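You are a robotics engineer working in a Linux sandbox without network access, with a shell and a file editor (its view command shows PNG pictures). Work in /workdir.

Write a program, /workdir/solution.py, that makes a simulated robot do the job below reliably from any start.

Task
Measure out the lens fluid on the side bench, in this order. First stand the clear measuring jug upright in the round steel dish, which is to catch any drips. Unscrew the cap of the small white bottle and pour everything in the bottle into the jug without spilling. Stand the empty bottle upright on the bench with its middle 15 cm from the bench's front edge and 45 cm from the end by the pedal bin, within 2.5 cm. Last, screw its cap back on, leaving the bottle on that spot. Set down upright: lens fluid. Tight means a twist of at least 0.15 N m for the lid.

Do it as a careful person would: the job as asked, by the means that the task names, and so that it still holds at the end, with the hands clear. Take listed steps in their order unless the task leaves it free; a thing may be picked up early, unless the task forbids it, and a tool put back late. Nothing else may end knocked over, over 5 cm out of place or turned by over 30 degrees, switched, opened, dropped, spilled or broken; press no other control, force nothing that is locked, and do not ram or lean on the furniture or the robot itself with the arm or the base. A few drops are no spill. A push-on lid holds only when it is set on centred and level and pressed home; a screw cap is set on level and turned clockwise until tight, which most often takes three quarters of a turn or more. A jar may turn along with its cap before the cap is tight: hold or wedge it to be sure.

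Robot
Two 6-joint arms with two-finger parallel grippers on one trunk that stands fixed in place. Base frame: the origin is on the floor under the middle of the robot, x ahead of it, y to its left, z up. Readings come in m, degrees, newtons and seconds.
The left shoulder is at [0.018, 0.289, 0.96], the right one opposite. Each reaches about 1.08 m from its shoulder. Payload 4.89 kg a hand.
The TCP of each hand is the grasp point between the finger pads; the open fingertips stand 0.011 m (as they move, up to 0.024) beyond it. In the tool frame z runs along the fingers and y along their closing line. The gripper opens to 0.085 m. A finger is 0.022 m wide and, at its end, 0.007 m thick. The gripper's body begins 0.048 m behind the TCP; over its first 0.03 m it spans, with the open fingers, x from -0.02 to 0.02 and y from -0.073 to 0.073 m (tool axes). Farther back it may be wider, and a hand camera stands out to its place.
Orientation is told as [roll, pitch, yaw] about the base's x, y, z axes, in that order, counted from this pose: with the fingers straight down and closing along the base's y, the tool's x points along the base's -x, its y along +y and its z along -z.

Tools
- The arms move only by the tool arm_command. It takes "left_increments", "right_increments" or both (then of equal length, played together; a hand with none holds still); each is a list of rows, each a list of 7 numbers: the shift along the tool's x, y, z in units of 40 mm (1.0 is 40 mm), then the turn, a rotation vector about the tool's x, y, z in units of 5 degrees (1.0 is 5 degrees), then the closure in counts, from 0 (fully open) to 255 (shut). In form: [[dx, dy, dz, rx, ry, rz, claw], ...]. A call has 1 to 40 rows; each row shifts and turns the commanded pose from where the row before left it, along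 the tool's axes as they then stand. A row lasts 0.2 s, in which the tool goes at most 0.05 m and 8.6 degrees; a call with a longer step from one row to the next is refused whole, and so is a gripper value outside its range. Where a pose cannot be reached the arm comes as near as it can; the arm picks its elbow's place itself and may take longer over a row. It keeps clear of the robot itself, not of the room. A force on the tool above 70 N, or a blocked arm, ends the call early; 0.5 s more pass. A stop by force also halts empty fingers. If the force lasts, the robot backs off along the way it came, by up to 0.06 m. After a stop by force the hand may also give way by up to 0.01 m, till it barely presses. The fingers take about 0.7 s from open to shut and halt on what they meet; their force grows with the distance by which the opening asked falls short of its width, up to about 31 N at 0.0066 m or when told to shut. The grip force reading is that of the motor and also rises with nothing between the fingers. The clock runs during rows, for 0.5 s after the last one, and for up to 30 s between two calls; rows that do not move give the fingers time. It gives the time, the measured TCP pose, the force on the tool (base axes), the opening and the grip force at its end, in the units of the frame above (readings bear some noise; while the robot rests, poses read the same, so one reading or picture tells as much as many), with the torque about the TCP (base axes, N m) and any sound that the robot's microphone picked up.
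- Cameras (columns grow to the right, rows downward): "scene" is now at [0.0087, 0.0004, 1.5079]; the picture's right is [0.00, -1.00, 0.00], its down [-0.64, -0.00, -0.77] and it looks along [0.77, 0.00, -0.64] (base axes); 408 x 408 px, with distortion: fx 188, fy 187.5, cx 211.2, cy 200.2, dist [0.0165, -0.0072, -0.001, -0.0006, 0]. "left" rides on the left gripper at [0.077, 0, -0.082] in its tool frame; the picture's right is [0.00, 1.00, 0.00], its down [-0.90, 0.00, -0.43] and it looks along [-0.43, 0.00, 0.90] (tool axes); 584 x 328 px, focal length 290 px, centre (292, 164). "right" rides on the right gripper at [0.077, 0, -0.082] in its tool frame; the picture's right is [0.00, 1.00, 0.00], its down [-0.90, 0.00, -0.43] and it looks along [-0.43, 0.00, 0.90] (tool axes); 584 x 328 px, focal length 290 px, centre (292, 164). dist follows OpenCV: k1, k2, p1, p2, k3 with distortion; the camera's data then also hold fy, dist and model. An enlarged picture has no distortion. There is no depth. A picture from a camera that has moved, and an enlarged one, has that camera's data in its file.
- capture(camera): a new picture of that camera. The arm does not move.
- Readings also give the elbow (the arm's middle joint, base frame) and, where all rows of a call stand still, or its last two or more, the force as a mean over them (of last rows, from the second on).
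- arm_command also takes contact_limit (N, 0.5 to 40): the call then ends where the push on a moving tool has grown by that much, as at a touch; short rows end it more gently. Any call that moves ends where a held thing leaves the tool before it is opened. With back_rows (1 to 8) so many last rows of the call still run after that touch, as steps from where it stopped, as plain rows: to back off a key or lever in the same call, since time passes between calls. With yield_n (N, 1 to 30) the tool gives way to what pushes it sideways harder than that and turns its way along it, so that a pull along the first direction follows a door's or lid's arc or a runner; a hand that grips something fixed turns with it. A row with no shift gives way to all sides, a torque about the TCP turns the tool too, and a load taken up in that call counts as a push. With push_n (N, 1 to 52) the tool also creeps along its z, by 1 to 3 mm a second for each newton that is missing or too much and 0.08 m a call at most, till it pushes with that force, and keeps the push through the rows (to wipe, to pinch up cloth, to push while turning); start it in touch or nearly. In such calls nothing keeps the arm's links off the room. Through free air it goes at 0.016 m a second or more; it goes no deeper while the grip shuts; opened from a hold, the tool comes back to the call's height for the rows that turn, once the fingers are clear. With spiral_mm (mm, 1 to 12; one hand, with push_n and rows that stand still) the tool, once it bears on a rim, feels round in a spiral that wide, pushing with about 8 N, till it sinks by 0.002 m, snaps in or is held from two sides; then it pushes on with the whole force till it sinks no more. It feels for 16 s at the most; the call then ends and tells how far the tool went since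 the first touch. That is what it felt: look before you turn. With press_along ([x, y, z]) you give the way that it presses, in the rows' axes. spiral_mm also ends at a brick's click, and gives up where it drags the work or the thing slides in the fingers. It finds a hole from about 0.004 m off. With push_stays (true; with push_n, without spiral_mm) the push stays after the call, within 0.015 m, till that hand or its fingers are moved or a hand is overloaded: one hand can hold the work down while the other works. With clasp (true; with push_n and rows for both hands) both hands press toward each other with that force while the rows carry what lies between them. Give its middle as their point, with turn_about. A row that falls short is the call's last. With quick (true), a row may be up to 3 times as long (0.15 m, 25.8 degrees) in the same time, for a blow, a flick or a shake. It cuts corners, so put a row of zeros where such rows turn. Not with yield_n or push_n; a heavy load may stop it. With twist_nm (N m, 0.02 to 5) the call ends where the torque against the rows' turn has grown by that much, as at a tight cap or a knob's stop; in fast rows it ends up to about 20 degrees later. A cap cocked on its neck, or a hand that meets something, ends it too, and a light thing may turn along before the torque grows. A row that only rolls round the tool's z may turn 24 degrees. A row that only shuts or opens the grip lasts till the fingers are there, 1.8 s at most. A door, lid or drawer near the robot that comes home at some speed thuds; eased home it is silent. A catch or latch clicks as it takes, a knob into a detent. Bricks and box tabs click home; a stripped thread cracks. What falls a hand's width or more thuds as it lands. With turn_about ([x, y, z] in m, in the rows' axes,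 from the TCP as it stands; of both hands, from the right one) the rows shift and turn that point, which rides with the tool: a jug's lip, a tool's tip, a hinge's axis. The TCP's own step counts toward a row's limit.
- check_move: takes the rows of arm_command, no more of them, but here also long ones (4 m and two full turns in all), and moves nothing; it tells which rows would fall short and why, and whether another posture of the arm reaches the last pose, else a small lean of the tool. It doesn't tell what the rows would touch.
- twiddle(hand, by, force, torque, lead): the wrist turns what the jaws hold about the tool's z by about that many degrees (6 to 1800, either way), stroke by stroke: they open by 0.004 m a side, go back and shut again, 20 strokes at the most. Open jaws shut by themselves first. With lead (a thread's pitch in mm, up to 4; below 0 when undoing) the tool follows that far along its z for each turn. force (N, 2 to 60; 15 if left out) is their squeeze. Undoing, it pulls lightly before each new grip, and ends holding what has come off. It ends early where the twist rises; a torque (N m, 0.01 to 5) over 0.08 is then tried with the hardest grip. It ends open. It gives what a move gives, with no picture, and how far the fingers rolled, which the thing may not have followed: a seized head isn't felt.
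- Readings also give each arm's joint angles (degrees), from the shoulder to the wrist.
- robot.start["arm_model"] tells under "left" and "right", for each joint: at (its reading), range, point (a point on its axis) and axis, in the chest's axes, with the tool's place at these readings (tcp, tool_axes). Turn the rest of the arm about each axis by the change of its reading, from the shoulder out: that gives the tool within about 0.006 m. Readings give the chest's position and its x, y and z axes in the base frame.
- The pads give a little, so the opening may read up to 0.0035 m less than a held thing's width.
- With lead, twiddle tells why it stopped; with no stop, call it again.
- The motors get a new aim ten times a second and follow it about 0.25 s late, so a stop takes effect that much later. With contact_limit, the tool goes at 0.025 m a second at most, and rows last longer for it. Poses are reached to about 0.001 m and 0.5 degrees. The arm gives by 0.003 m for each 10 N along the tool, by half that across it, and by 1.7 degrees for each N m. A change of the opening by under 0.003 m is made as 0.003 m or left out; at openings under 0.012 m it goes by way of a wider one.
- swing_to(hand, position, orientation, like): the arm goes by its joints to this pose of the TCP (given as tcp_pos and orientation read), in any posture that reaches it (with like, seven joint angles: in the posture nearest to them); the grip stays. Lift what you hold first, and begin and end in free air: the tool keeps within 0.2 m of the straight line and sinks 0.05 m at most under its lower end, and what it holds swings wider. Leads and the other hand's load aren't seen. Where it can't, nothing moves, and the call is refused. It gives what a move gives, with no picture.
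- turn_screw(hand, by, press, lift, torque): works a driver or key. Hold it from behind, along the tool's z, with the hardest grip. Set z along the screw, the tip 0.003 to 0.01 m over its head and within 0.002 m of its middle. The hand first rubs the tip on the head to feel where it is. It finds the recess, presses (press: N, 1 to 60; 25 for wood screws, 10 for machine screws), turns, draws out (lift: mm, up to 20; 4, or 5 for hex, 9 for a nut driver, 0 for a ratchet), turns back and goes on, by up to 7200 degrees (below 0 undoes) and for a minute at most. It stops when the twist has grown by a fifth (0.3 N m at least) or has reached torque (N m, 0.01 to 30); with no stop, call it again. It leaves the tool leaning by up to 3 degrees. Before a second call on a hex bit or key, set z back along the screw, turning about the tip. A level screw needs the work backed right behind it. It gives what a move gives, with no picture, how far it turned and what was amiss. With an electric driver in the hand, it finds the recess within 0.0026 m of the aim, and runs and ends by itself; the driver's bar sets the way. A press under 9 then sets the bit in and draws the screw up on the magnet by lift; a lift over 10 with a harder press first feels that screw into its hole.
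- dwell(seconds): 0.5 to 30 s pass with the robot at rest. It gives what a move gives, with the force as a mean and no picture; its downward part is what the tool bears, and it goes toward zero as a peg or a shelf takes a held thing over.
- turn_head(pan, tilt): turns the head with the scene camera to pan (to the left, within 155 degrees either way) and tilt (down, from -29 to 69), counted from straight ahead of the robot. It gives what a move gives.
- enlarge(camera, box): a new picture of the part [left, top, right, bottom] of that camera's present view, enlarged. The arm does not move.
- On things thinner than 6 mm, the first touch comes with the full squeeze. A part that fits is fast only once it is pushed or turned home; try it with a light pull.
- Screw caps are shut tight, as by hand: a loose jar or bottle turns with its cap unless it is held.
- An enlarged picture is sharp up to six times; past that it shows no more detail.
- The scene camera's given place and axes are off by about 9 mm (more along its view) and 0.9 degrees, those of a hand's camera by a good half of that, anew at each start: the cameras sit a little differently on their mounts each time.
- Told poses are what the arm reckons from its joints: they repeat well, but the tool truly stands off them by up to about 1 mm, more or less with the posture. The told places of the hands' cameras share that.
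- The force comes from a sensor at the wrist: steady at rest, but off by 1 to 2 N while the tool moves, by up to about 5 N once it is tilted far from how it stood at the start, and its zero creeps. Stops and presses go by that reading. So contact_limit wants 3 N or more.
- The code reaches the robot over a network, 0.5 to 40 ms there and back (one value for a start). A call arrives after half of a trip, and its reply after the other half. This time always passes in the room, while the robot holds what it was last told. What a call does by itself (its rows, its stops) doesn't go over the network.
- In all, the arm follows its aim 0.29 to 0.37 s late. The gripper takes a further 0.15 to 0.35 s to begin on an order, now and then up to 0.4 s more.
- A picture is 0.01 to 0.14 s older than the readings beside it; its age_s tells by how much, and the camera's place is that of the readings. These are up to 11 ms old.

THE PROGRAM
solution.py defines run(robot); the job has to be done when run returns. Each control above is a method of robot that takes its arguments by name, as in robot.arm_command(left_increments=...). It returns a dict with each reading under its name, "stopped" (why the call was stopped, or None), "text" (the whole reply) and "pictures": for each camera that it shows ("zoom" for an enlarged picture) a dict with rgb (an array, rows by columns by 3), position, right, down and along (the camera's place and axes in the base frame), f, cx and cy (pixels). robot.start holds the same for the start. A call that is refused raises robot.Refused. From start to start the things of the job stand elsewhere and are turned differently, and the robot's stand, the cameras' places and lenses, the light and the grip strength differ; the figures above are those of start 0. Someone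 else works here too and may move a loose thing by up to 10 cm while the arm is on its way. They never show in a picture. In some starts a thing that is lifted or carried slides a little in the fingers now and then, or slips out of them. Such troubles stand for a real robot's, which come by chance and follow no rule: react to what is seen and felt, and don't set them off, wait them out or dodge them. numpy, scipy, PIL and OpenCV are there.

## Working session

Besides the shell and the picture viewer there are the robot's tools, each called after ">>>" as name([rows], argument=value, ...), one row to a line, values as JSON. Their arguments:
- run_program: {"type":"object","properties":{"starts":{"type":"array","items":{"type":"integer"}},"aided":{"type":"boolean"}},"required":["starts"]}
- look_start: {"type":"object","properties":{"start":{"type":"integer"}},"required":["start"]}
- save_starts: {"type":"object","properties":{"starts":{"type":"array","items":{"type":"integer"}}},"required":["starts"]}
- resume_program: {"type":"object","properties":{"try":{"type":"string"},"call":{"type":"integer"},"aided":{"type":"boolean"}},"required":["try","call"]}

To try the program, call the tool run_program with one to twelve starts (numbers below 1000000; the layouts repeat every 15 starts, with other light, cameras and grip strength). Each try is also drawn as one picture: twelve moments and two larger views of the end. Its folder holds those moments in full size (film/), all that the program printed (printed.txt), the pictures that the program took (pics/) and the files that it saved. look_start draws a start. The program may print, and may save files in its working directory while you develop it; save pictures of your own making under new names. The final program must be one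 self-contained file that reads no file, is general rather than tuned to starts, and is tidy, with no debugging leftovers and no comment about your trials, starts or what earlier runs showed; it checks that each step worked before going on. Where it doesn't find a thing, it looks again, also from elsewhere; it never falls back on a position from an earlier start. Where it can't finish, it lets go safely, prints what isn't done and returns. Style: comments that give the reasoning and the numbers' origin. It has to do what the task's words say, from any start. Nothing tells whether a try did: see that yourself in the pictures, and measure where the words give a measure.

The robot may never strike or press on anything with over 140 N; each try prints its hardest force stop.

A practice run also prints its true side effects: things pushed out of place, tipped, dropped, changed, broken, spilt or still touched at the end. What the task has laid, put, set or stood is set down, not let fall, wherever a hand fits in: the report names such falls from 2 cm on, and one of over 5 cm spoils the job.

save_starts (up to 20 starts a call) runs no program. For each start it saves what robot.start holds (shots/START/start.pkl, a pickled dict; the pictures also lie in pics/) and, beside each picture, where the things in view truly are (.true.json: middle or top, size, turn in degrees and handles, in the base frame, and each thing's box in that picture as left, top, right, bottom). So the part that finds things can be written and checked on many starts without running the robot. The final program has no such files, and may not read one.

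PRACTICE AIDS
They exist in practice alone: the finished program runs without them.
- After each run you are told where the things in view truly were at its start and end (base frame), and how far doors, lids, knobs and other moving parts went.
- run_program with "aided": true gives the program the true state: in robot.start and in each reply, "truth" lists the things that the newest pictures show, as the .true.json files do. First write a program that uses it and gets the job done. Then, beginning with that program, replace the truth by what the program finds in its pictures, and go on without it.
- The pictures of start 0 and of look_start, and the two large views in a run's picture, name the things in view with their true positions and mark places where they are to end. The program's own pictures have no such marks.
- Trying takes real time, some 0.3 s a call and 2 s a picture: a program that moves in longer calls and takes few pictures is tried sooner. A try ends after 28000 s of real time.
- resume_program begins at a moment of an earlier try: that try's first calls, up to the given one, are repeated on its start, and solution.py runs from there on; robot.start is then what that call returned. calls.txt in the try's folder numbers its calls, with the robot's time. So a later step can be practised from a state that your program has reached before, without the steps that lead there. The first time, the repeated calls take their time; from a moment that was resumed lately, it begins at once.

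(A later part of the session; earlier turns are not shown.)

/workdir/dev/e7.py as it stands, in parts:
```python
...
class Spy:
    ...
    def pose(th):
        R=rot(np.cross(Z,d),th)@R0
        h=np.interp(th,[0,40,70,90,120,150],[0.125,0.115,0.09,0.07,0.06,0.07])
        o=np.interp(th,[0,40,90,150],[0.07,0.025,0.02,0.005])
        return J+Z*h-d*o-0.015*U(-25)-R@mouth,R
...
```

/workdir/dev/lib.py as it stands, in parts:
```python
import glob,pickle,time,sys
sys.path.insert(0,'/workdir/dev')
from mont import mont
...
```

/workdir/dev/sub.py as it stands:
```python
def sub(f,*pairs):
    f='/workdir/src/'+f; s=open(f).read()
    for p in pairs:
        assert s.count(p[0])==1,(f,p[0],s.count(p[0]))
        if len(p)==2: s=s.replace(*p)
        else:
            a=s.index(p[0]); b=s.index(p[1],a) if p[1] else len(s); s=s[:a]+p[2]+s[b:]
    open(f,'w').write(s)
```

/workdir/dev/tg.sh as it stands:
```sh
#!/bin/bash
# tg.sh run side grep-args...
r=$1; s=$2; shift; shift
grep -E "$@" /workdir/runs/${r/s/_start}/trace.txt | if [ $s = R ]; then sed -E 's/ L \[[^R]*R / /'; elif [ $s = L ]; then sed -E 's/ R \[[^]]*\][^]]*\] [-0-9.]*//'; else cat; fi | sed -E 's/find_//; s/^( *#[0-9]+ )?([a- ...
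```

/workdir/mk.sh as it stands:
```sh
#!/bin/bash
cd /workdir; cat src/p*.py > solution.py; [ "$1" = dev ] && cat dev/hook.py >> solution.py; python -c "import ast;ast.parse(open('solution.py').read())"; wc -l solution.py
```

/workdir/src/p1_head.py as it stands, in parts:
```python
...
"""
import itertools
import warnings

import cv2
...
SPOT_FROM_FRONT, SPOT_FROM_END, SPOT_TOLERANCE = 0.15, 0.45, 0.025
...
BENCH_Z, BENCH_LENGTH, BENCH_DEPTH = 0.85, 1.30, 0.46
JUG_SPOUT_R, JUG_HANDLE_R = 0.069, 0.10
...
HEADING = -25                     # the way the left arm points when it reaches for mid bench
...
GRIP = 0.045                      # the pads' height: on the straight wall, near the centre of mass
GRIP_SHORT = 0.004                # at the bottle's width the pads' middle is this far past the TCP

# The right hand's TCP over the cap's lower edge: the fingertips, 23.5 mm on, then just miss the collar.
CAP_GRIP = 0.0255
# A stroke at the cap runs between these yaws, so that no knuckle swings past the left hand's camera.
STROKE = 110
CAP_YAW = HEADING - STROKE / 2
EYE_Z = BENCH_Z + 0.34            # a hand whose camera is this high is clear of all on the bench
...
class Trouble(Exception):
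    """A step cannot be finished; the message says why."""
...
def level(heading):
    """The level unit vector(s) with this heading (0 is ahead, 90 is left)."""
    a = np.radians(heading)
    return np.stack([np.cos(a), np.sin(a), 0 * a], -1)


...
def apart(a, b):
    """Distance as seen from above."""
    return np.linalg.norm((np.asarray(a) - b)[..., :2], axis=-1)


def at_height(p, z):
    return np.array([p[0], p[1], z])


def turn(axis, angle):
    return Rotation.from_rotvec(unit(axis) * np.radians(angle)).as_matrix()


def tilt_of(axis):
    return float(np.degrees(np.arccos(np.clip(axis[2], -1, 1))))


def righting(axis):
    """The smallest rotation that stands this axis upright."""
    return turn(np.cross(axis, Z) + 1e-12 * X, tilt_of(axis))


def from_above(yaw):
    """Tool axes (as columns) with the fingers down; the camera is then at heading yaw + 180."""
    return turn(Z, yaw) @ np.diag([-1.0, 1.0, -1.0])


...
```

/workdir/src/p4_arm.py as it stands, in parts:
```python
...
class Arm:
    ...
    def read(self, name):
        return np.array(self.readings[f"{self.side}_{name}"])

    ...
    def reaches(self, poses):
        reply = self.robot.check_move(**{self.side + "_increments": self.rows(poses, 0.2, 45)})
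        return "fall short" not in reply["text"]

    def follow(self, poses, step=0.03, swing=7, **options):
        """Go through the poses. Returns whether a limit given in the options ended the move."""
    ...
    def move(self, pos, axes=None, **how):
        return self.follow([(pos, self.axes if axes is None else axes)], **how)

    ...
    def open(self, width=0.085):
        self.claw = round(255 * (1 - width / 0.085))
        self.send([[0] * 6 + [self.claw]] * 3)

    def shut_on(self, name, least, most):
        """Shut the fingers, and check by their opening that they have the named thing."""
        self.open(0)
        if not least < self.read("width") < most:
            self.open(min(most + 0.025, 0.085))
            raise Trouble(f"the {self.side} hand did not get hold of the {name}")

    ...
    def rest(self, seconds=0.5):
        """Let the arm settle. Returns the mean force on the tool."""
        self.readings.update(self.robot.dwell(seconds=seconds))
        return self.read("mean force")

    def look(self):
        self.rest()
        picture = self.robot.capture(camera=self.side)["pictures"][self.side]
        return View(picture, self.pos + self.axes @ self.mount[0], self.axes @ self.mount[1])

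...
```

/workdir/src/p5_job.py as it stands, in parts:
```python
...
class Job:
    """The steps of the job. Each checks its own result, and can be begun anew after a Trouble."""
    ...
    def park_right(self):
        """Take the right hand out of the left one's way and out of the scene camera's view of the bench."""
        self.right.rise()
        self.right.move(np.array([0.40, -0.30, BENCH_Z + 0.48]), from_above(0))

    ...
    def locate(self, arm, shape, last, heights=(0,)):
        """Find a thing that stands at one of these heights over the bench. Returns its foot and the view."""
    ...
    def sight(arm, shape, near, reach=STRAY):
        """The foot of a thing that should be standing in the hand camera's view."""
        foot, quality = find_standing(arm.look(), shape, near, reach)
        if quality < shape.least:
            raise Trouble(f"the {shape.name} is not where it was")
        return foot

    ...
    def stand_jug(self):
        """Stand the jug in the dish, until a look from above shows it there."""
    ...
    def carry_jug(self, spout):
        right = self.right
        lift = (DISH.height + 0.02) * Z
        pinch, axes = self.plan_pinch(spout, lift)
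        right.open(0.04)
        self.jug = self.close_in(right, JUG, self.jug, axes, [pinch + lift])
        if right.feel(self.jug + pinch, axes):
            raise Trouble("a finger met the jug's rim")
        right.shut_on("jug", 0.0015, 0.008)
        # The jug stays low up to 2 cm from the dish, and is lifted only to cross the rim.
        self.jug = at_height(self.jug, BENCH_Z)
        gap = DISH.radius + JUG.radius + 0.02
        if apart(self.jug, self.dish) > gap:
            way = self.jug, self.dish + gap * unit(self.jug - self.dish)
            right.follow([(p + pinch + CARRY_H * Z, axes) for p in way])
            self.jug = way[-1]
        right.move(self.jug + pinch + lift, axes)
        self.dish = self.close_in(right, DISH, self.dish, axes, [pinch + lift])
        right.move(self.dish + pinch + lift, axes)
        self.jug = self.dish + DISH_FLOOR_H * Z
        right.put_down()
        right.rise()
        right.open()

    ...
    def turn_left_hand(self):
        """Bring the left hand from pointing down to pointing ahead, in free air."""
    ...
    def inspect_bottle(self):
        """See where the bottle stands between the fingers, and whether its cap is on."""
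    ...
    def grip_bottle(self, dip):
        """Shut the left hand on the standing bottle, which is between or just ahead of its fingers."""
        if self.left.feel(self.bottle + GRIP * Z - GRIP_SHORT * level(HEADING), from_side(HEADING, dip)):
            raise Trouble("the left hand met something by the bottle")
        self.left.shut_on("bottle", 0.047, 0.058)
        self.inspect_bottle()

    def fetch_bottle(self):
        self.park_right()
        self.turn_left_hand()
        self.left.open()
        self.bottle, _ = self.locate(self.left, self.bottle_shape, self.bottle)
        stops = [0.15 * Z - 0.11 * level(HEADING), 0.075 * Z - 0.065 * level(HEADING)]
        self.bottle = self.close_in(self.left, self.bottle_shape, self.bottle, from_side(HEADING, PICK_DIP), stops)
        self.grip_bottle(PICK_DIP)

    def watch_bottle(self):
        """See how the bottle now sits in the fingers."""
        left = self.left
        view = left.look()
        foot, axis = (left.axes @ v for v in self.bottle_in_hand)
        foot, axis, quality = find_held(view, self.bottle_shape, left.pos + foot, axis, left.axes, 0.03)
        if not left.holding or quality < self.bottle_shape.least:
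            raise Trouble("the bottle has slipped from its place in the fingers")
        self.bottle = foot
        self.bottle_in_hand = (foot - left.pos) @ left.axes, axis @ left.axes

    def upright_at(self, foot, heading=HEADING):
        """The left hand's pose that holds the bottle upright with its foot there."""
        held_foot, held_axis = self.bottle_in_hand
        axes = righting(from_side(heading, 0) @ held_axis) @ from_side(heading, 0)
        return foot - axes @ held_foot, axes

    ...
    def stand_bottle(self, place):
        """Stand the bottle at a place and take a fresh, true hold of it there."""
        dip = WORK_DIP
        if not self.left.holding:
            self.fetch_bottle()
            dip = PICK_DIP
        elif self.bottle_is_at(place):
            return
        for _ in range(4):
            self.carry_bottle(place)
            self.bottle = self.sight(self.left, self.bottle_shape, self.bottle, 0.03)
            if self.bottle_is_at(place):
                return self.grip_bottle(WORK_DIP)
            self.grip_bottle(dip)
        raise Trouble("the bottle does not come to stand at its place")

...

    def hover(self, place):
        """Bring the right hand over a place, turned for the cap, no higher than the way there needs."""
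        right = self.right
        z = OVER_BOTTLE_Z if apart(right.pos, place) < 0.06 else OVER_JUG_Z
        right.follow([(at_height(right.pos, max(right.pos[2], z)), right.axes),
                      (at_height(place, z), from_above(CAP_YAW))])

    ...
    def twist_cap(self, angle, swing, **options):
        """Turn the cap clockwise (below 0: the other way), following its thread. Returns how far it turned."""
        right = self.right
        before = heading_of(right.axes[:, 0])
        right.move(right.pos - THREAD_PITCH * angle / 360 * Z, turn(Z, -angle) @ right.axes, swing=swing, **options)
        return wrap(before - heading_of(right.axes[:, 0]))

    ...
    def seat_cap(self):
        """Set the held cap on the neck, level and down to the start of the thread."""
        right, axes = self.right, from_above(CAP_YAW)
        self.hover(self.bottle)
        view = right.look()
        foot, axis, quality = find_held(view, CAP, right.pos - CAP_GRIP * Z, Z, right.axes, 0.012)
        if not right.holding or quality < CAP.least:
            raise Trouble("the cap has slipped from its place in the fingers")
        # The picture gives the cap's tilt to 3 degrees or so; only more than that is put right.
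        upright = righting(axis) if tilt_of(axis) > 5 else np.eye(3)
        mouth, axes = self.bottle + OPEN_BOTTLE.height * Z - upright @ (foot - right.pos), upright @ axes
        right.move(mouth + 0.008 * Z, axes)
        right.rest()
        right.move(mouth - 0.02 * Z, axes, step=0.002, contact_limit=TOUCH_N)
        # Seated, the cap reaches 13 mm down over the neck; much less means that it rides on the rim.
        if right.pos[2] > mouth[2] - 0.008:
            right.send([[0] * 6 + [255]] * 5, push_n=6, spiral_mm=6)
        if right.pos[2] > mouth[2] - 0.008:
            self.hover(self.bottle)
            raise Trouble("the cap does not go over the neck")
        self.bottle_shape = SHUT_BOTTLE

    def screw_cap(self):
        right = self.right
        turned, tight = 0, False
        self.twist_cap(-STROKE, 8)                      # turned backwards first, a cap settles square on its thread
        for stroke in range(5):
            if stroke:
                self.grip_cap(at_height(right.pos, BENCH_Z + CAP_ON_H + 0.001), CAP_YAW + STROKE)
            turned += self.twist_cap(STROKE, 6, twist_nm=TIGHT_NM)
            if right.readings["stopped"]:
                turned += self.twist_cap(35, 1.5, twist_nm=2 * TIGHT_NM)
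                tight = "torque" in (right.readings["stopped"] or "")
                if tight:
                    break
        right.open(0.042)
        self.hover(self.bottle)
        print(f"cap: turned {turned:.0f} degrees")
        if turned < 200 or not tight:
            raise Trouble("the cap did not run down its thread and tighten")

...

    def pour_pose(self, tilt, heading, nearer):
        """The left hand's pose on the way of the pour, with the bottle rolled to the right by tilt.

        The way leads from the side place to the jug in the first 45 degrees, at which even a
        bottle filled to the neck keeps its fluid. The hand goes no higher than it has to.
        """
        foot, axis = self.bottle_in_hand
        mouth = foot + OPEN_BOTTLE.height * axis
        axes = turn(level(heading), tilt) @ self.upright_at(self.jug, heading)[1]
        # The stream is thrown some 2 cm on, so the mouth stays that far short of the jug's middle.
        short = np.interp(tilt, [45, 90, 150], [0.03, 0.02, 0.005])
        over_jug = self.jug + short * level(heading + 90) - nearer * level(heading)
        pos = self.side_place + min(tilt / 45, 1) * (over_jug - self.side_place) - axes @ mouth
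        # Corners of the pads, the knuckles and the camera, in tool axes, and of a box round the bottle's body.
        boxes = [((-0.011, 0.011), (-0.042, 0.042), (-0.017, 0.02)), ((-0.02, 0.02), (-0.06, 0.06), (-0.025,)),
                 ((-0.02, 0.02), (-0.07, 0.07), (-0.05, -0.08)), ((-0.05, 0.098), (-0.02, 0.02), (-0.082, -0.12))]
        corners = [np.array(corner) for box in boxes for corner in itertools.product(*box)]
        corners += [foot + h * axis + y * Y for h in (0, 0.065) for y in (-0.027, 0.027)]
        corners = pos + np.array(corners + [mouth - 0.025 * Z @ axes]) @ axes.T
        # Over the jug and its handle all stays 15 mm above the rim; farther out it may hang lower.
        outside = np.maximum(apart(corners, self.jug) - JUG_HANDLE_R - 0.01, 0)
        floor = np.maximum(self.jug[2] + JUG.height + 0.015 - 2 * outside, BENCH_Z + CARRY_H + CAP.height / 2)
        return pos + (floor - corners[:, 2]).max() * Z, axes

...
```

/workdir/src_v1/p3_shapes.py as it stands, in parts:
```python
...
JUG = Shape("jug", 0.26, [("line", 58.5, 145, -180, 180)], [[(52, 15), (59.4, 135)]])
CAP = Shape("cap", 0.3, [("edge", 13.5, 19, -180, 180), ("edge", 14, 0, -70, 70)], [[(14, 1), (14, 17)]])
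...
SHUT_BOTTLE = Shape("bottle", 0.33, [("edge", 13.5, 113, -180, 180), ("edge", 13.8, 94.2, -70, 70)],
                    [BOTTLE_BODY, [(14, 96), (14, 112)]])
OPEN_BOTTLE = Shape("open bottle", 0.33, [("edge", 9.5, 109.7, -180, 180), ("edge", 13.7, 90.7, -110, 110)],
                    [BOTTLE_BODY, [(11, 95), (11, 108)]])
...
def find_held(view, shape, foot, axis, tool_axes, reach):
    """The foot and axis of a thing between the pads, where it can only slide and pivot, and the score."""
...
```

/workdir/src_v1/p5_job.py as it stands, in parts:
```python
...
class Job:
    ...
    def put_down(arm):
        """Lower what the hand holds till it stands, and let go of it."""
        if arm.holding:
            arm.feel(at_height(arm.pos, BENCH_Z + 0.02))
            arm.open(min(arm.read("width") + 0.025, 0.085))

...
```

View /workdir/v/a.png

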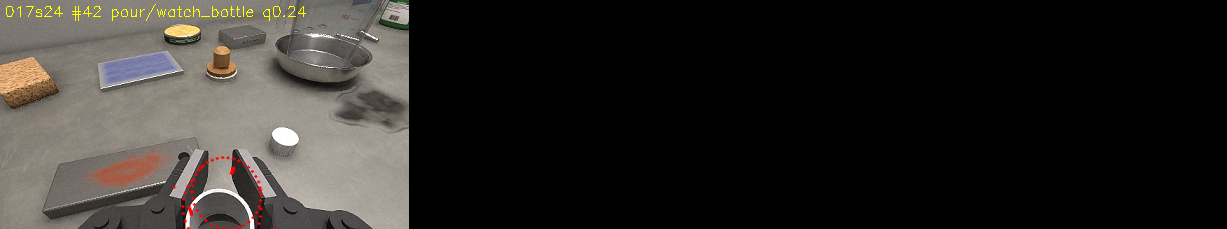

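```bash
cd /workdir && cat > /tmp/e.py <<'E'
import sys; sys.path.insert(0,'/workdir/dev')
from sub import sub
sub('p1_head.py',("import itertools\nimport warnings\n","import contextlib\nimport itertools\n"),
 ("GRIP_SHORT = 0.004 ","BOTTLE_WIDTHS = 0.047, 0.058      # the opening at a true hold: 54 mm, less what the pads give\nGRIP_SHORT = 0.004 "))
sub('p5_job.py',
 ('self.left.shut_on("bottle", 0.047, 0.058)','self.left.shut_on("bottle", *BOTTLE_WIDTHS)'),
 ("    def watch_bottle(self):","    def upright_at",
'''    def has_bottle(self):
        """Whether the fingers hold the bottle by its wall. If so, notes how it now sits in them."""
        left = self.left
        if not left.holding or left.read("width") < BOTTLE_WIDTHS[0]:
            return False
        view = left.look()
        foot, axis = (left.axes @ v for v in self.bottle_in_hand)
        foot, axis, quality = find_held(view, self.bottle_shape, left.pos + foot, axis, left.axes, 0.03)
        if quality > self.bottle_shape.least:
            self.bottle = foot
            self.bottle_in_hand = (foot - left.pos) @ left.axes, axis @ left.axes
        return quality > self.bottle_shape.least

    def watch_bottle(self):
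        if not self.has_bottle():
            raise Trouble("the bottle has slipped from its place in the fingers")

'''),
 ("        if not self.left.holding:\n            self.fetch_bottle()","        if not self.has_bottle():\n            self.fetch_bottle()"),
 ("    def fetch_bottle(self):\n        self.park_right()\n        self.turn_left_hand()\n        self.left.open()\n",
'''    def fetch_bottle(self):
        if self.left.claw == 255:                       # the hand has had the bottle, and lost its hold about here
            self.bottle = at_height(self.left.pos, BENCH_Z)
        self.left.put_down()
        self.left.open()
        self.park_right()
        self.turn_left_hand()
'''),
 ("    def pour_pose(self",None,
'''    def pour_pose(self, stance, tilt, share=1):
        """The left hand's pose with the bottle rolled to the right by tilt, as low as is safe.

        share (0..1) tells how far the mouth has come on its way from the side place to over the jug.
        """
        heading, nearer = stance
        foot, axis = self.bottle_in_hand
        mouth = foot + OPEN_BOTTLE.height * axis
        axes = turn(level(heading), tilt) @ self.upright_at(self.jug, heading)[1]
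        # The stream is thrown some 2 cm on, so the mouth stays that far short of the jug's middle.
        short = np.interp(tilt, [SAFE_TILT, 90, FULL_TILT], [0.03, 0.02, 0.005])
        over_jug = self.jug + short * level(heading + 90) - nearer * level(heading)
        pos = self.side_place + share * (over_jug - self.side_place) - axes @ mouth
        # Corners of the pads, the knuckles and the camera, in tool axes, of a box round the bottle's body,
        # and a point that keeps the mouth 25 mm higher than those.
        boxes = [((-0.011, 0.011), (-0.042, 0.042), (-0.017, 0.02)), ((-0.02, 0.02), (-0.06, 0.06), (-0.025,)),
                 ((-0.02, 0.02), (-0.07, 0.07), (-0.05, -0.08)), ((-0.05, 0.098), (-0.02, 0.02), (-0.082, -0.12))]
        corners = [np.array(corner) for box in boxes for corner in itertools.product(*box)]
        corners += [foot + h * axis + y * Y for h in (0, 0.065) for y in (-0.027, 0.027)]
        corners = pos + np.array(corners + [mouth - 0.025 * Z @ axes]) @ axes.T
        # Over the jug and its handle all stays 15 mm above the rim; farther out, as much above the lying cap.
        outside = np.maximum(apart(corners, self.jug) - JUG_HANDLE_R - 0.01, 0)
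        floor = np.maximum(self.jug[2] + JUG.height - 3 * outside, BENCH_Z + CAP.height) + 0.015
        return pos + (floor - corners[:, 2]).max() * Z, axes

    def way_to_jug(self, stance):
        """Upright for as long as the bottle is low, so that it would land on its foot; then up and tilting."""
        return [self.pour_pose(stance, np.interp(share, [0.6, 1], [0, SAFE_TILT]), share) for share in np.linspace(0, 1, 21)]

    def roll(self, stance, first, last):
        return [self.pour_pose(stance, tilt) for tilt in range(first + 5, last + 1, 5)]

    def way_back(self, stance):
        """The way of the pour, backwards from where the hand now is on it."""
        way = (self.way_to_jug(stance) + self.roll(stance, SAFE_TILT, FULL_TILT))[::-1]
        off = [np.linalg.norm(pos - self.left.pos) + 0.1 * np.linalg.norm(axes - self.left.axes) for pos, axes in way]
        return way[np.argmin(off):]

    def drain(self):
        """Wait, with the bottle seen to be mouth down, till it loses no more weight."""
        left = self.left
        self.watch_bottle()
        if tilt_of(left.axes @ self.bottle_in_hand[1]) > FULL_TILT - 15:
            for _ in range(8):
                a, b = left.rest(1.5)[2], left.rest(1.5)[2]
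                print("drain", a, b)
                if abs(a - b) < 0.05:
                    return
        raise Trouble("the bottle has not run dry")

    def pour(self):
        left, right = self.left, self.right
        self.stand_bottle(self.side_place)
        self.stand_jug()
        # The bottle hides the jug from the left camera, so the right one watches it from 25 cm aside.
        right.move(at_height(self.jug + 0.25 * level(-110), EYE_Z - 0.06), turn(Z, 70) @ turn(Y, -30) @ from_above(0))
        # A far jug is reached by pouring up to 3 cm short of its middle, which is half way to its rim.
        stances = [(HEADING + turned, nearer) for nearer in (0.012, 0.03) for turned in (0, -10, 10)]
        stance = next((s for s in stances if left.reaches(self.way_to_jug(s)[::2] + self.roll(s, SAFE_TILT, FULL_TILT))), None)
        if stance is None:
            raise Trouble("the jug is out of the left hand's reach")
        try:
            left.follow(self.way_to_jug(stance))
            if apart(self.sight(right, JUG, self.jug, 0.03), self.jug) > 0.015:
                raise Trouble("the jug has been moved")
            for first, last in ((SAFE_TILT, 70), (70, 100), (100, FULL_TILT)):
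                self.watch_bottle()
                left.follow(self.roll(stance, first, last), swing=2.6)      # 12 degrees a second: a thin, short stream
            self.drain()
        finally:
            # Come what may, the bottle leaves the jug; but only so far down that, slid to its neck, it would still hang free.
            way = [pose for pose in self.way_back(stance) if pose[0][2] > BENCH_Z + OPEN_BOTTLE.height]
            if left.holding and way:
                left.follow(way)

    # ---- the end

    def place_bottle(self):
        self.stand_bottle(self.spot)

    def withdraw(self):
        """Take the hands clear, and see that jug and bottle stand as they should."""
        self.stand_jug()
        self.park_right()
        self.left.open()
        self.bottle, _ = self.locate(self.left, SHUT_BOTTLE, self.bottle)
        if apart(self.bottle, self.spot) > SPOT_TOLERANCE / 2:     # the other half is for the error in the spot itself
            self.place_bottle()
            raise Trouble("the bottle stood off its spot")

    def let_go(self):
        """Set down what the hands hold and take them clear, as far as that can still be done."""
        left, right = self.left, self.right
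        acts = [self.lay_cap] if right.holding and self.cap is not None else []
        for act in acts + [right.put_down, self.park_right, left.put_down, left.open, left.rise]:
            with contextlib.suppress(Trouble, self.robot.Refused):
                act()


def run(robot):
    job = Job(robot)
    steps = [("measure the bench", job.measure_bench),
             ("stand the jug in the dish", job.stand_jug),
             ("unscrew the cap", job.open_bottle),
             ("lay the cap down", job.lay_cap),
             ("pour the fluid into the jug", job.pour),
             ("pick the cap up", job.fetch_cap),
             ("stand the bottle on its spot", job.place_bottle),
             ("screw the cap on", job.close_bottle),
             ("leave jug and bottle in place, with the hands clear", job.withdraw)]
    for index, (name, step) in enumerate(steps):
        for _ in range(3):
            try:
                step()
                break
            except (Trouble, robot.Refused) as trouble:
                print(f"Trouble ({name}): {trouble}")
        else:
            job.let_go()
            print("NOT DONE:", "; ".join(name for name, _ in steps[index:]))
            return
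    print("Done.")
'''))
sub('p1_head.py',("\n# The right hand's TCP over","\n# Up to the first tilt even a bottle filled to the neck keeps its fluid; past 126 its shoulder holds none back.\nSAFE_TILT, FULL_TILT = 45, 150\n\n# The right hand's TCP over"))
E
python /tmp/e.py && ./mk.sh dev; W=150 dev/tg.sh 017s2 R "_cap|close_bottle" | grep -vE "carry_bottle|stand_bottle|dwell" | cut -c1-150; grep -h "pour/sight" runs/017*/trace.txt | grep '#'
```

```text
1033 solution.py
unscrew/grip_cap arm_c 122.0 [0.7179, 0.04, 1.0497] -80.1 0.0424 [-0.9, -0.2, -0.4] 0.0  
unscrew/grip_cap arm_c 122.9 [0.7188, 0.039, 1.0496] -80.1 0.0424 [-1.3, -0.2, -0.6] -0.01  
unscrew/grip_cap arm_c 127.5 [0.7182, 0.039, 0.9698] -80.1 0.0424 [-0.7, -0.4, -0.3] 0.0  
unscrew/grip_cap arm_c 129.3 [0.7181, 0.039, 0.97] -80.1 0.0271 [-1.1, -0.1, -0.3] 0.0  
unscrew/twist_cap arm_c 132.8 [0.718, 0.0388, 0.9711] 30.2 0.0271 [-2.1, -0.9, -0.5] -0.03  | cap [0.718, 0.039, 0.955] y-120.0 t0 
unscrew/grip_cap arm_c 134.4 [0.719, 0.0389, 0.9713] 30.2 0.042 [-0.4, 0.1, -0.6] -0.02  
unscrew/grip_cap arm_c 138.2 [0.7188, 0.0393, 0.9711] -80.2 0.042 [0.0, 0.8, -1.4] -0.02  
unscrew/grip_cap arm_c 139.1 [0.7188, 0.0393, 0.9711] -80.1 0.042 [0.0, 0.6, -1.1] -0.01  
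unscrew/grip_cap arm_c 140.7 [0.7185, 0.0393, 0.9712] -80.2 0.0276 [-2.6, 0.0, 0.1] -0.02  
unscrew/twist_cap arm_c 144.2 [0.7184, 0.0387, 0.9724] 29.9 0.0276 [-3.1, -0.1, -0.8] -0.05  
unscrew/grip_cap arm_c 145.8 [0.7184, 0.0388, 0.9724] 30.0 0.0424 [-0.5, -0.2, -0.6] -0.01  
unscrew/grip_cap arm_c 149.6 [0.7185, 0.0389, 0.9725] -79.9 0.0424 [-1.7, 0.1, -1.1] -0.01  
unscrew/grip_cap arm_c 150.5 [0.7186, 0.0389, 0.9727] -79.8 0.0424 [-1.4, 0.3, -0.9] -0.01  
unscrew/grip_cap arm_c 152.3 [0.7183, 0.0388, 0.9726] -79.8 0.0276 [-2.1, 0.1, 0.5] -0.03  
unscrew/twist_cap arm_c 155.7 [0.7185, 0.0391, 0.9732] 29.9 0.0276 [-0.5, 0.6, -1.0] -0.02  | cap [0.718, 0.039, 0.957] y99.0 t0 
unscrew/grip_cap arm_c 157.4 [0.7187, 0.0396, 0.9733] 29.9 0.0424 [-0.3, 1.2, -1.0] -0.01  
unscrew/grip_cap arm_c 161.2 [0.7186, 0.0397, 0.9733] -80.1 0.0424 [-0.4, -0.3, -1.0] -0.01  
unscrew/grip_cap arm_c 162.0 [0.7186, 0.0389, 0.9722] -80.0 0.0424 [-0.5, 0.0, -0.4] -0.02  
unscrew/grip_cap arm_c 163.9 [0.7187, 0.0389, 0.9723] -79.9 0.0271 [-0.4, 0.0, -0.2] -0.01  
lay_cap/hover arm_c 191.5 [0.7186, 0.0392, 1.0216] -80.0 0.0271 [0.5, 0.2, -1.4] -0.02  
lay_cap arm_c 199.9 [0.7193, 0.0389, 0.8747] -80.0 0.0271 [1.0, 0.6, 0.2] 0.01  | cap [0.719, 0.039, 0.86] y100.0 t0 row 38 (right hand): touch
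lay_cap arm_c 201.7 [0.7193, 0.0389, 0.8747] -80.0 0.052 [0.7, 0.4, -0.2] 0.0  
fetch_cap arm_c 277.3 [0.798, -0.3492, 1.1305] 70.1 0.06 [0.7, 0.6, -2.0] 0.0  
fetch_cap/locate arm_c 280.8 [0.6442, 0.0327, 1.107] 0.0 0.06 [-0.6, 0.2, -0.8] 0.0  
   #55 fetch_cap/locate standing cap q 0.93 [0.7196 0.0415 0.85  ] err [0.6 2.5 0.5] 
fetch_cap/close_in arm_c 285.2 [0.7195, 0.041, 1.0495] -80.0 0.06 [-0.5, 0.4, -0.3] -0.01  
   #56 close_in/sight standing cap q 0.86 [0.7208 0.0388 0.85  ] err [ 1.8 -0.2  0.5] 
fetch_cap/close_in arm_c 288.7 [0.7216, 0.0387, 0.9199] -80.4 0.06 [0.3, 0.0, -0.7] 0.0  
   #57 close_in/sight standing cap q 0.82 [0.7192 0.0395 0.85  ] err [0.2 0.5 0.5] 
fetch_cap/grip_cap arm_c 291.8 [0.7216, 0.0387, 0.92] -80.4 0.042 [0.1, -0.1, -0.7] 0.0  
fetch_cap/grip_cap arm_c 292.6 [0.7198, 0.0389, 0.92] -79.9 0.042 [0.7, 0.4, -0.6] 0.0  
fetch_cap/grip_cap arm_c 295.7 [0.7197, 0.0407, 0.875] -79.9 0.042 [-0.7, 0.0, -0.2] 0.01  
fetch_cap/grip_cap arm_c 297.5 [0.7198, 0.0408, 0.8753] -79.9 0.0271 [-0.5, -0.1, -0.7] 0.0  
fetch_cap/hover arm_c 301.6 [0.7392, 0.004, 1.0224] -79.9 0.0271 [0.0, 0.1, 0.1] -0.01  | cap [0.739, 0.002, 1.007] y100.0 t0 
seat_cap/hover arm_c 328.3 [0.7401, 0.0039, 1.0221] -79.9 0.0271 [-0.6, 0.5, -1.0] 0.0  
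   #65 close_bottle/seat_cap held cap q 0.47 [7.408e-01 8.000e-04 9.951e-01] err [ 0.7 -0.8 -2.5] tilt 2.8/0
close_bottle/seat_cap arm_c 331.2 [0.7404, 0.0077, 0.9947] -79.9 0.0271 [0.0, 0.7, -0.2] 0.01  | cap [0.741, 0.006, 0.979] y100.0 t1 
close_bottle/seat_cap arm_c 334.3 [0.7404, 0.0076, 0.9852] -80.0 0.0271 [-0.2, 0.4, 0.3] -0.01  | cap [0.741, 0.006, 0.969] y100.0 t0 row 8 (right han
close_bottle/seat_cap arm_c 339.4 [0.7392, 0.0062, 0.9727] -80.0 0.0271 [0.7, 1.2, 0.9] 0.0  | cap [0.739, 0.004, 0.957] y100.0 t0 row 5 (right hand):
screw_cap/twist_cap arm_c 342.9 [0.7395, 0.0064, 0.9734] 29.8 0.0271 [1.6, 0.6, -1.7] -0.57  | bottle [0.737, 0.005, 0.905] y141.0 t0 | cap [0.737, 0.
screw_cap/twist_cap arm_c 347.3 [0.739, 0.0045, 0.9726] -79.4 0.0271 [-1.6, -5.5, 0.2] 0.03  | bottle [0.738, 0.007, 0.905] y140.0 t0 | cap [0.739, 0.
screw_cap/grip_cap arm_c 349.8 [0.7389, 0.0042, 0.9726] -79.0 0.0424 [-0.5, 0.2, -1.5] 0.0  | bottle [0.738, 0.005, 0.905] y140.0 t0 | cap [0.738, 0.0
screw_cap/grip_cap arm_c 353.6 [0.739, 0.0064, 0.9721] 29.1 0.0424 [0.0, -0.4, -0.8] -0.02  
screw_cap/grip_cap arm_c 354.5 [0.7388, 0.0043, 0.9713] 29.0 0.0424 [0.0, 0.5, 0.0] -0.02  
screw_cap/grip_cap arm_c 356.1 [0.7386, 0.0047, 0.9715] 29.0 0.0268 [-1.1, 2.9, 0.1] 0.0  
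screw_cap/twist_cap arm_c 360.5 [0.7387, 0.0046, 0.9702] -80.9 0.0268 [-3.3, 2.1, 2.4] 0.01  
screw_cap/grip_cap arm_c 363.0 [0.7384, 0.0046, 0.9703] -81.0 0.042 [-0.4, 0.5, -1.2] -0.02  
screw_cap/grip_cap arm_c 366.9 [0.7389, 0.0044, 0.9689] 30.2 0.042 [-0.3, 0.5, -0.6] -0.01  
screw_cap/grip_cap arm_c 367.7 [0.7388, 0.0045, 0.9711] 30.0 0.042 [-1.2, 0.2, -1.2] -0.02  
screw_cap/grip_cap arm_c 369.5 [0.7385, 0.0049, 0.9712] 30.1 0.0276 [-1.8, 2.4, -0.3] -0.02  
screw_cap/twist_cap arm_c 371.8 [0.7385, 0.0048, 0.9707] -11.2 0.0276 [-0.7, 0.3, -0.4] -0.2  | cap [0.738, 0.005, 0.954] y-148.0 t0 row 9 (right hand
screw_cap/twist_cap arm_c 376.9 [0.7383, 0.0045, 0.9706] -26.7 0.0276 [0.3, 0.0, 0.0] -0.03  row 14 (right hand): the torque grew by the amount asked
close_bottle/screw_cap arm_c 378.6 [0.7384, 0.0046, 0.9706] -26.7 0.0424 [0.3, 0.1, 0.1] -0.02  
screw_cap/hover arm_c 381.2 [0.7404, 0.0044, 1.0219] -79.9 0.0424 [-0.1, 0.1, -1.0] -0.03  
   #49 pour/sight find_standing jug q 0.62 [ 0.6666 -0.1698  0.864 ] err [3.7 1.3 0.5] 
   #42 pour/sight find_standing jug q 0.49 [ 0.7729 -0.1406  0.864 ] err [ 1.9 -4.7  0.5] 
   #44 pour/sight find_standing jug q 0.37 [ 0.8789 -0.1146  0.864 ] err [-6.1  1.7  0.5] 
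```

```bash
cd /workdir && cat > /tmp/e.py <<'E'
import sys; sys.path.insert(0,'/workdir/dev')
from sub import sub
sub('p5_job.py',
 ("        right, axes = self.right, from_above(CAP_YAW)\n","        right.move(mouth + 0.008 * Z, axes)",
'''        right = self.right
        self.hover(self.bottle, CAP_YAW + STROKE)
        self.inspect_bottle()
        foot, axis, quality = find_held(right.look(), CAP, right.pos - CAP_GRIP * Z, Z, right.axes, 0.012)
        if not right.holding or quality < CAP.least:
            raise Trouble("the cap has slipped from its place in the fingers")
        # The picture gives the cap's tilt to 3 degrees or so; only more than that is put right.
        upright = righting(axis) if tilt_of(axis) > 5 else np.eye(3)
        mouth, axes = self.bottle + OPEN_BOTTLE.height * Z - upright @ (foot - right.pos), upright @ right.axes
'''),
 ("        self.twist_cap(-STROKE, 8)                      # turned backwards first, a cap settles square on its thread\n",""),
 ("    def hover(self, place):","    def hover(self, place, yaw=CAP_YAW):"),
 ("(at_height(place, z), from_above(CAP_YAW))","(at_height(place, z), from_above(yaw))"))
E
python /tmp/e.py && ./mk.sh dev
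```

```text
1032 solution.py
```

>>> run_program(starts=[24,16,17,31,34,35,36,37,38,39,40,44], aided=true)

```text
start 24: the program ran to its end; ended at 422 s after 346 calls; force stops 0; side effects: none; picture: runs/018_start24/film.png
truly, at the start (base frame, m): measuring jug middle [0.729, -0.378, 0.922], turned 9.0 degrees; steel parts dish middle [0.84, -0.14, 0.871], turned 84.0 degrees; lens fluid bottle middle [0.75, 0.055, 0.905], turned -24.0 degrees; side bench top [0.82, -0.2, 0.85], turned -180.0 degrees
truly, at the end (base frame, m): measuring jug middle [0.856, -0.14, 0.936], turned 8.0 degrees; steel parts dish middle [0.84, -0.14, 0.871], turned 84.0 degrees; lens fluid bottle middle [0.74, 0.003, 0.905], turned -21.0 degrees; side bench top [0.82, -0.2, 0.85], turned -180.0 degrees; lid middle [0.74, 0.003, 0.954], turned 144.0 degrees; clamp bar middle [0.75, 0.2, 0.858], turned -100.0 degrees; felt wax applicator middle [0.9, 0.02, 0.874], turned -180.0 degrees; wire brush middle [0.76, 0.36, 0.87], turned -172.0 degrees
truly, parts that move: degreaser spray trigger turns from 0 (shut) to 20 (open) degrees: -0 at the start, -0 to -0 on the way, -0 at the end
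drain 1.16 1.14
cap: turned 272 degrees
Done.

start 16: the program ran to its end; ended at 410 s after 345 calls; force stops 0; side effects: none; picture: runs/018_start16/film.png
truly, at the start (base frame, m): measuring jug middle [0.735, -0.37, 0.922], turned 180.0 degrees; steel parts dish middle [0.744, -0.158, 0.871], turned 87.0 degrees; lens fluid bottle middle [0.684, 0.101, 0.905], turned -138.0 degrees; side bench top [0.87, -0.2, 0.85], turned 180.0 degrees
truly, at the end (base frame, m): measuring jug middle [0.73, -0.159, 0.936], turned 179.0 degrees; steel parts dish middle [0.744, -0.158, 0.871], turned 87.0 degrees; lens fluid bottle middle [0.792, 0.004, 0.905], turned -132.0 degrees; side bench top [0.87, -0.2, 0.85], turned 180.0 degrees; lid middle [0.792, 0.004, 0.954], turned 36.0 degrees; clamp bar middle [0.8, 0.2, 0.858], turned -100.0 degrees; felt wax applicator middle [0.95, 0.02, 0.874], turned 180.0 degrees; wire brush middle [0.81, 0.36, 0.87], turned -172.0 degrees; cover plate middle [1.03, 0.15, 0.854], turned -90.0 degrees
truly, parts that move: degreaser spray trigger turns from 0 (shut) to 20 (open) degrees: -0 at the start, -0 to -0 on the way, -0 at the end
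drain 0.26 0.25
cap: turned 272 degrees
Done.

start 17: the program ran to its end; ended at 454 s after 374 calls; force stops 0; side effects: none; picture: runs/018_start17/film.png
truly, at the start (base frame, m): measuring jug middle [0.672, -0.35, 0.922], turned -2.0 degrees; steel parts dish middle [0.881, -0.115, 0.871], turned 74.0 degrees; lens fluid bottle middle [0.846, 0.236, 0.905], turned 128.0 degrees; side bench top [0.82, -0.2, 0.85], turned 180.0 degrees
truly, at the end (base frame, m): measuring jug middle [0.897, -0.118, 0.936], turned -3.0 degrees; steel parts dish middle [0.881, -0.115, 0.871], turned 74.0 degrees; lens fluid bottle middle [0.74, -0.002, 0.905], turned 139.0 degrees; side bench top [0.82, -0.2, 0.85], turned 180.0 degrees; lid middle [0.74, -0.002, 0.954], turned -63.0 degrees; clamp bar middle [0.75, 0.2, 0.858], turned -100.0 degrees; felt wax applicator middle [0.9, 0.02, 0.874], turned 180.0 degrees; wire brush middle [0.76, 0.36, 0.87], turned -172.0 degrees; cover plate middle [0.98, 0.15, 0.854], turned -90.0 degrees
truly, parts that move: degreaser spray trigger turns from 0 (shut) to 20 (open) degrees: -0 at the start, -0 to -0 on the way, -0 at the end
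drain -1.69 -1.69
cap: turned 272 degrees
Done.

start 31: the program ran to its end; ended at 411 s after 344 calls; force stops 0; side effects: none; picture: runs/018_start31/film.png
truly, at the start (base frame, m): measuring jug middle [0.735, -0.37, 0.922], turned 180.0 degrees; steel parts dish middle [0.744, -0.158, 0.871], turned 87.0 degrees; lens fluid bottle middle [0.684, 0.101, 0.905], turned -138.0 degrees; side bench top [0.87, -0.2, 0.85], turned 180.0 degrees
truly, at the end (base frame, m): measuring jug middle [0.729, -0.158, 0.936], turned -179.0 degrees; steel parts dish middle [0.744, -0.158, 0.871], turned 87.0 degrees; lens fluid bottle middle [0.789, 0.004, 0.905], turned -134.0 degrees; side bench top [0.87, -0.2, 0.85], turned 180.0 degrees; lid middle [0.789, 0.004, 0.954], turned 34.0 degrees; clamp bar middle [0.8, 0.2, 0.858], turned -100.0 degrees; felt wax applicator middle [0.95, 0.02, 0.874], turned 180.0 degrees; wire brush middle [0.81, 0.36, 0.87], turned -172.0 degrees
truly, parts that move: degreaser spray trigger turns from 0 (shut) to 20 (open) degrees: -0 at the start, -0 to -0 on the way, -0 at the end
drain 2.45 2.46
cap: turned 272 degrees
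Done.

start 34: the program ran to its end; ended at 413 s after 341 calls; force stops 0; side effects: none; picture: runs/018_start34/film.png
truly, at the start (base frame, m): measuring jug middle [0.77, -0.411, 0.922], turned 0.0 degrees; steel parts dish middle [0.7, -0.208, 0.871], turned -97.0 degrees; lens fluid bottle middle [0.691, 0.011, 0.905], turned -167.0 degrees; side bench top [0.82, -0.25, 0.85], turned -180.0 degrees; lid middle [0.691, 0.011, 0.954], turned -167.0 degrees
truly, at the end (base frame, m): measuring jug middle [0.718, -0.211, 0.936], turned -2.0 degrees; steel parts dish middle [0.7, -0.208, 0.871], turned -97.0 degrees; lens fluid bottle middle [0.738, -0.053, 0.905], turned -165.0 degrees; side bench top [0.82, -0.25, 0.85], turned -180.0 degrees; lid middle [0.738, -0.053, 0.954], turned -2.0 degrees; clamp bar middle [0.75, 0.15, 0.858], turned -100.0 degrees; felt wax applicator middle [0.9, -0.03, 0.874], turned -180.0 degrees; wire brush middle [0.76, 0.31, 0.87], turned -172.0 degrees; cover plate middle [0.98, 0.1, 0.854], turned -90.0 degrees
truly, parts that move: degreaser spray trigger turns from 0 (shut) to 20 (open) degrees: -0 at the start, -0 to -0 on the way, -0 at the end
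drain 1.81 1.8
cap: turned 272 degrees
Done.

start 35: the program ran to its end; ended at 422 s after 348 calls; force stops 0; side effects: none; picture: runs/018_start35/film.png
truly, at the start (base frame, m): measuring jug middle [0.685, -0.37, 0.922], turned 180.0 degrees; steel parts dish middle [0.69, -0.162, 0.871], turned 160.0 degrees; lens fluid bottle middle [0.642, 0.249, 0.905], turned 169.0 degrees; side bench top [0.82, -0.2, 0.85], turned -180.0 degrees
truly, at the end (base frame, m): measuring jug middle [0.676, -0.162, 0.936], turned 179.0 degrees; steel parts dish middle [0.69, -0.162, 0.871], turned 160.0 degrees; lens fluid bottle middle [0.738, 0.003, 0.905], turned 169.0 degrees; side bench top [0.82, -0.2, 0.85], turned -180.0 degrees; lid middle [0.738, 0.003, 0.954], turned -20.0 degrees; clamp bar middle [0.75, 0.2, 0.858], turned -100.0 degrees; felt wax applicator middle [0.9, 0.02, 0.874], turned -180.0 degrees; wire brush middle [0.76, 0.36, 0.87], turned -172.0 degrees
truly, parts that move: degreaser spray trigger turns from 0 (shut) to 20 (open) degrees: -0 at the start, -0 to -0 on the way, -0 at the end
drain -1.57 -1.55
cap: turned 272 degrees
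Done.

start 36: the program ran to its end; ended at 431 s after 349 calls; force stops 0; side effects: none; picture: runs/018_start36/film.png
truly, at the start (base frame, m): measuring jug middle [0.685, -0.37, 0.922], turned 180.0 degrees; steel parts dish middle [0.716, -0.174, 0.871], turned 33.0 degrees; lens fluid bottle middle [0.707, -0.014, 0.905], turned 163.0 degrees; side bench top [0.82, -0.2, 0.85], turned 180.0 degrees
truly, at the end (base frame, m): measuring jug middle [0.703, -0.175, 0.936], turned -179.0 degrees; steel parts dish middle [0.716, -0.174, 0.871], turned 33.0 degrees; lens fluid bottle middle [0.738, -0.003, 0.905], turned 164.0 degrees; side bench top [0.82, -0.2, 0.85], turned 180.0 degrees; lid middle [0.738, -0.003, 0.954], turned -25.0 degrees; clamp bar middle [0.75, 0.2, 0.858], turned -100.0 degrees; felt wax applicator middle [0.9, 0.02, 0.874], turned 180.0 degrees; wire brush middle [0.76, 0.36, 0.87], turned -172.0 degrees; cover plate middle [0.98, 0.15, 0.854], turned -90.0 degrees
truly, parts that move: degreaser spray trigger turns from 0 (shut) to 20 (open) degrees: -0 at the start, -0 to -0 on the way, -0 at the end
drain -1.66 -1.64
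cap: turned 272 degrees
Done.

start 37: the program ran to its end; ended at 426 s after 346 calls; force stops 0; side effects: none; picture: runs/018_start37/film.png
truly, at the start (base frame, m): measuring jug middle [0.672, -0.358, 0.922], turned 165.0 degrees; steel parts dish middle [0.816, -0.139, 0.871], turned 23.0 degrees; lens fluid bottle middle [0.734, 0.041, 0.905], turned -100.0 degrees; side bench top [0.82, -0.2, 0.85], turned 180.0 degrees
truly, at the end (base frame, m): measuring jug middle [0.802, -0.136, 0.936], turned 173.0 degrees; steel parts dish middle [0.816, -0.139, 0.871], turned 23.0 degrees; lens fluid bottle middle [0.741, 0.001, 0.905], turned -101.0 degrees; side bench top [0.82, -0.2, 0.85], turned 180.0 degrees; lid middle [0.741, 0.001, 0.954], turned 74.0 degrees; clamp bar middle [0.75, 0.2, 0.858], turned -100.0 degrees; felt wax applicator middle [0.9, 0.02, 0.874], turned 180.0 degrees; wire brush middle [0.76, 0.36, 0.87], turned -172.0 degrees; cover plate middle [0.98, 0.15, 0.854], turned -90.0 degrees
truly, parts that move: degreaser spray trigger turns from 0 (shut) to 20 (open) degrees: -0 at the start, -0 to -0 on the way, -0 at the end
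drain -0.56 -0.57
cap: turned 271 degrees
Done.

start 38: the program ran to its end; ended at 417 s after 355 calls; force stops 0; side effects: none; picture: runs/018_start38/film.png
truly, at the start (base frame, m): measuring jug middle [0.747, -0.388, 0.922], turned 8.0 degrees; steel parts dish middle [0.671, -0.195, 0.871], turned -26.0 degrees; lens fluid bottle middle [0.776, -0.022, 0.905], turned -75.0 degrees; side bench top [0.82, -0.25, 0.85], turned 180.0 degrees
truly, at the end (base frame, m): measuring jug middle [0.686, -0.194, 0.936], turned 7.0 degrees; steel parts dish middle [0.671, -0.195, 0.871], turned -26.0 degrees; lens fluid bottle middle [0.74, -0.046, 0.905], turned -70.0 degrees; side bench top [0.82, -0.25, 0.85], turned 180.0 degrees; lid middle [0.74, -0.046, 0.954], turned 96.0 degrees; clamp bar middle [0.75, 0.15, 0.858], turned -100.0 degrees; felt wax applicator middle [0.9, -0.03, 0.874], turned 180.0 degrees; wire brush middle [0.76, 0.31, 0.87], turned -172.0 degrees
truly, parts that move: degreaser spray trigger turns from 0 (shut) to 20 (open) degrees: -0 at the start, -0 to -0 on the way, -0 at the end
drain -0.58 -0.58
cap: turned 272 degrees
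Done.

start 39: the program ran to its end; ended at 408 s after 345 calls; force stops 0; side effects: none; picture: runs/018_start39/film.png
truly, at the start (base frame, m): measuring jug middle [0.729, -0.378, 0.922], turned 9.0 degrees; steel parts dish middle [0.84, -0.14, 0.871], turned 84.0 degrees; lens fluid bottle middle [0.75, 0.055, 0.905], turned -24.0 degrees; side bench top [0.82, -0.2, 0.85], turned -180.0 degrees
truly, at the end (base frame, m): measuring jug middle [0.855, -0.136, 0.936], turned 8.0 degrees; steel parts dish middle [0.84, -0.14, 0.871], turned 84.0 degrees; lens fluid bottle middle [0.739, 0.004, 0.905], turned -24.0 degrees; side bench top [0.82, -0.2, 0.85], turned -180.0 degrees; lid middle [0.739, 0.004, 0.954], turned 146.0 degrees; clamp bar middle [0.75, 0.2, 0.858], turned -100.0 degrees; felt wax applicator middle [0.9, 0.02, 0.874], turned -180.0 degrees; wire brush middle [0.76, 0.36, 0.87], turned -172.0 degrees
truly, parts that move: degreaser spray trigger turns from 0 (shut) to 20 (open) degrees: -0 at the start, -0 to -0 on the way, -0 at the end
drain 1.0 1.0
cap: turned 272 degrees
Done.

start 40: the program ran to its end; ended at 430 s after 349 calls; force stops 0; side effects: none; picture: runs/018_start40/film.png
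truly, at the start (base frame, m): measuring jug middle [0.793, -0.365, 0.922], turned 3.0 degrees; steel parts dish middle [0.8, -0.147, 0.871], turned 168.0 degrees; lens fluid bottle middle [0.697, 0.198, 0.905], turned 50.0 degrees; side bench top [0.87, -0.2, 0.85], turned 180.0 degrees
truly, at the end (base frame, m): measuring jug middle [0.816, -0.149, 0.936], turned 1.0 degrees; steel parts dish middle [0.8, -0.147, 0.871], turned 168.0 degrees; lens fluid bottle middle [0.785, 0.004, 0.905], turned 49.0 degrees; side bench top [0.87, -0.2, 0.85], turned 180.0 degrees; lid middle [0.785, 0.004, 0.954], turned -141.0 degrees; clamp bar middle [0.8, 0.2, 0.858], turned -100.0 degrees; wire brush middle [0.81, 0.36, 0.87], turned -172.0 degrees; felt wax applicator middle [0.95, 0.02, 0.874], turned 180.0 degrees
truly, parts that move: degreaser spray trigger turns from 0 (shut) to 20 (open) degrees: -0 at the start, -0 to -0 on the way, -0 at the end
drain 1.58 1.57
cap: turned 272 degrees
Done.

start 44: the program ran to its end; ended at 421 s after 354 calls; force stops 0; side effects: none; picture: runs/018_start44/film.png
truly, at the start (base frame, m): measuring jug middle [0.746, -0.369, 0.922], turned -167.0 degrees; steel parts dish middle [0.809, -0.173, 0.871], turned -86.0 degrees; lens fluid bottle middle [0.869, -0.015, 0.905], turned -65.0 degrees; side bench top [0.87, -0.2, 0.85], turned -180.0 degrees
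truly, at the end (base frame, m): measuring jug middle [0.796, -0.177, 0.936], turned -166.0 degrees; steel parts dish middle [0.809, -0.173, 0.871], turned -86.0 degrees; lens fluid bottle middle [0.792, 0.001, 0.905], turned -67.0 degrees; side bench top [0.87, -0.2, 0.85], turned -180.0 degrees; lid middle [0.792, 0.001, 0.954], turned 100.0 degrees; clamp bar middle [0.8, 0.2, 0.858], turned -100.0 degrees; felt wax applicator middle [0.95, 0.02, 0.874], turned -180.0 degrees; wire brush middle [0.81, 0.36, 0.87], turned -172.0 degrees; cover plate middle [1.03, 0.15, 0.854], turned -90.0 degrees
truly, parts that move: degreaser spray trigger turns from 0 (shut) to 20 (open) degrees: -0 at the start, -0 to -0 on the way, -0 at the end
drain 2.08 2.05
cap: turned 272 degrees
Done.
```

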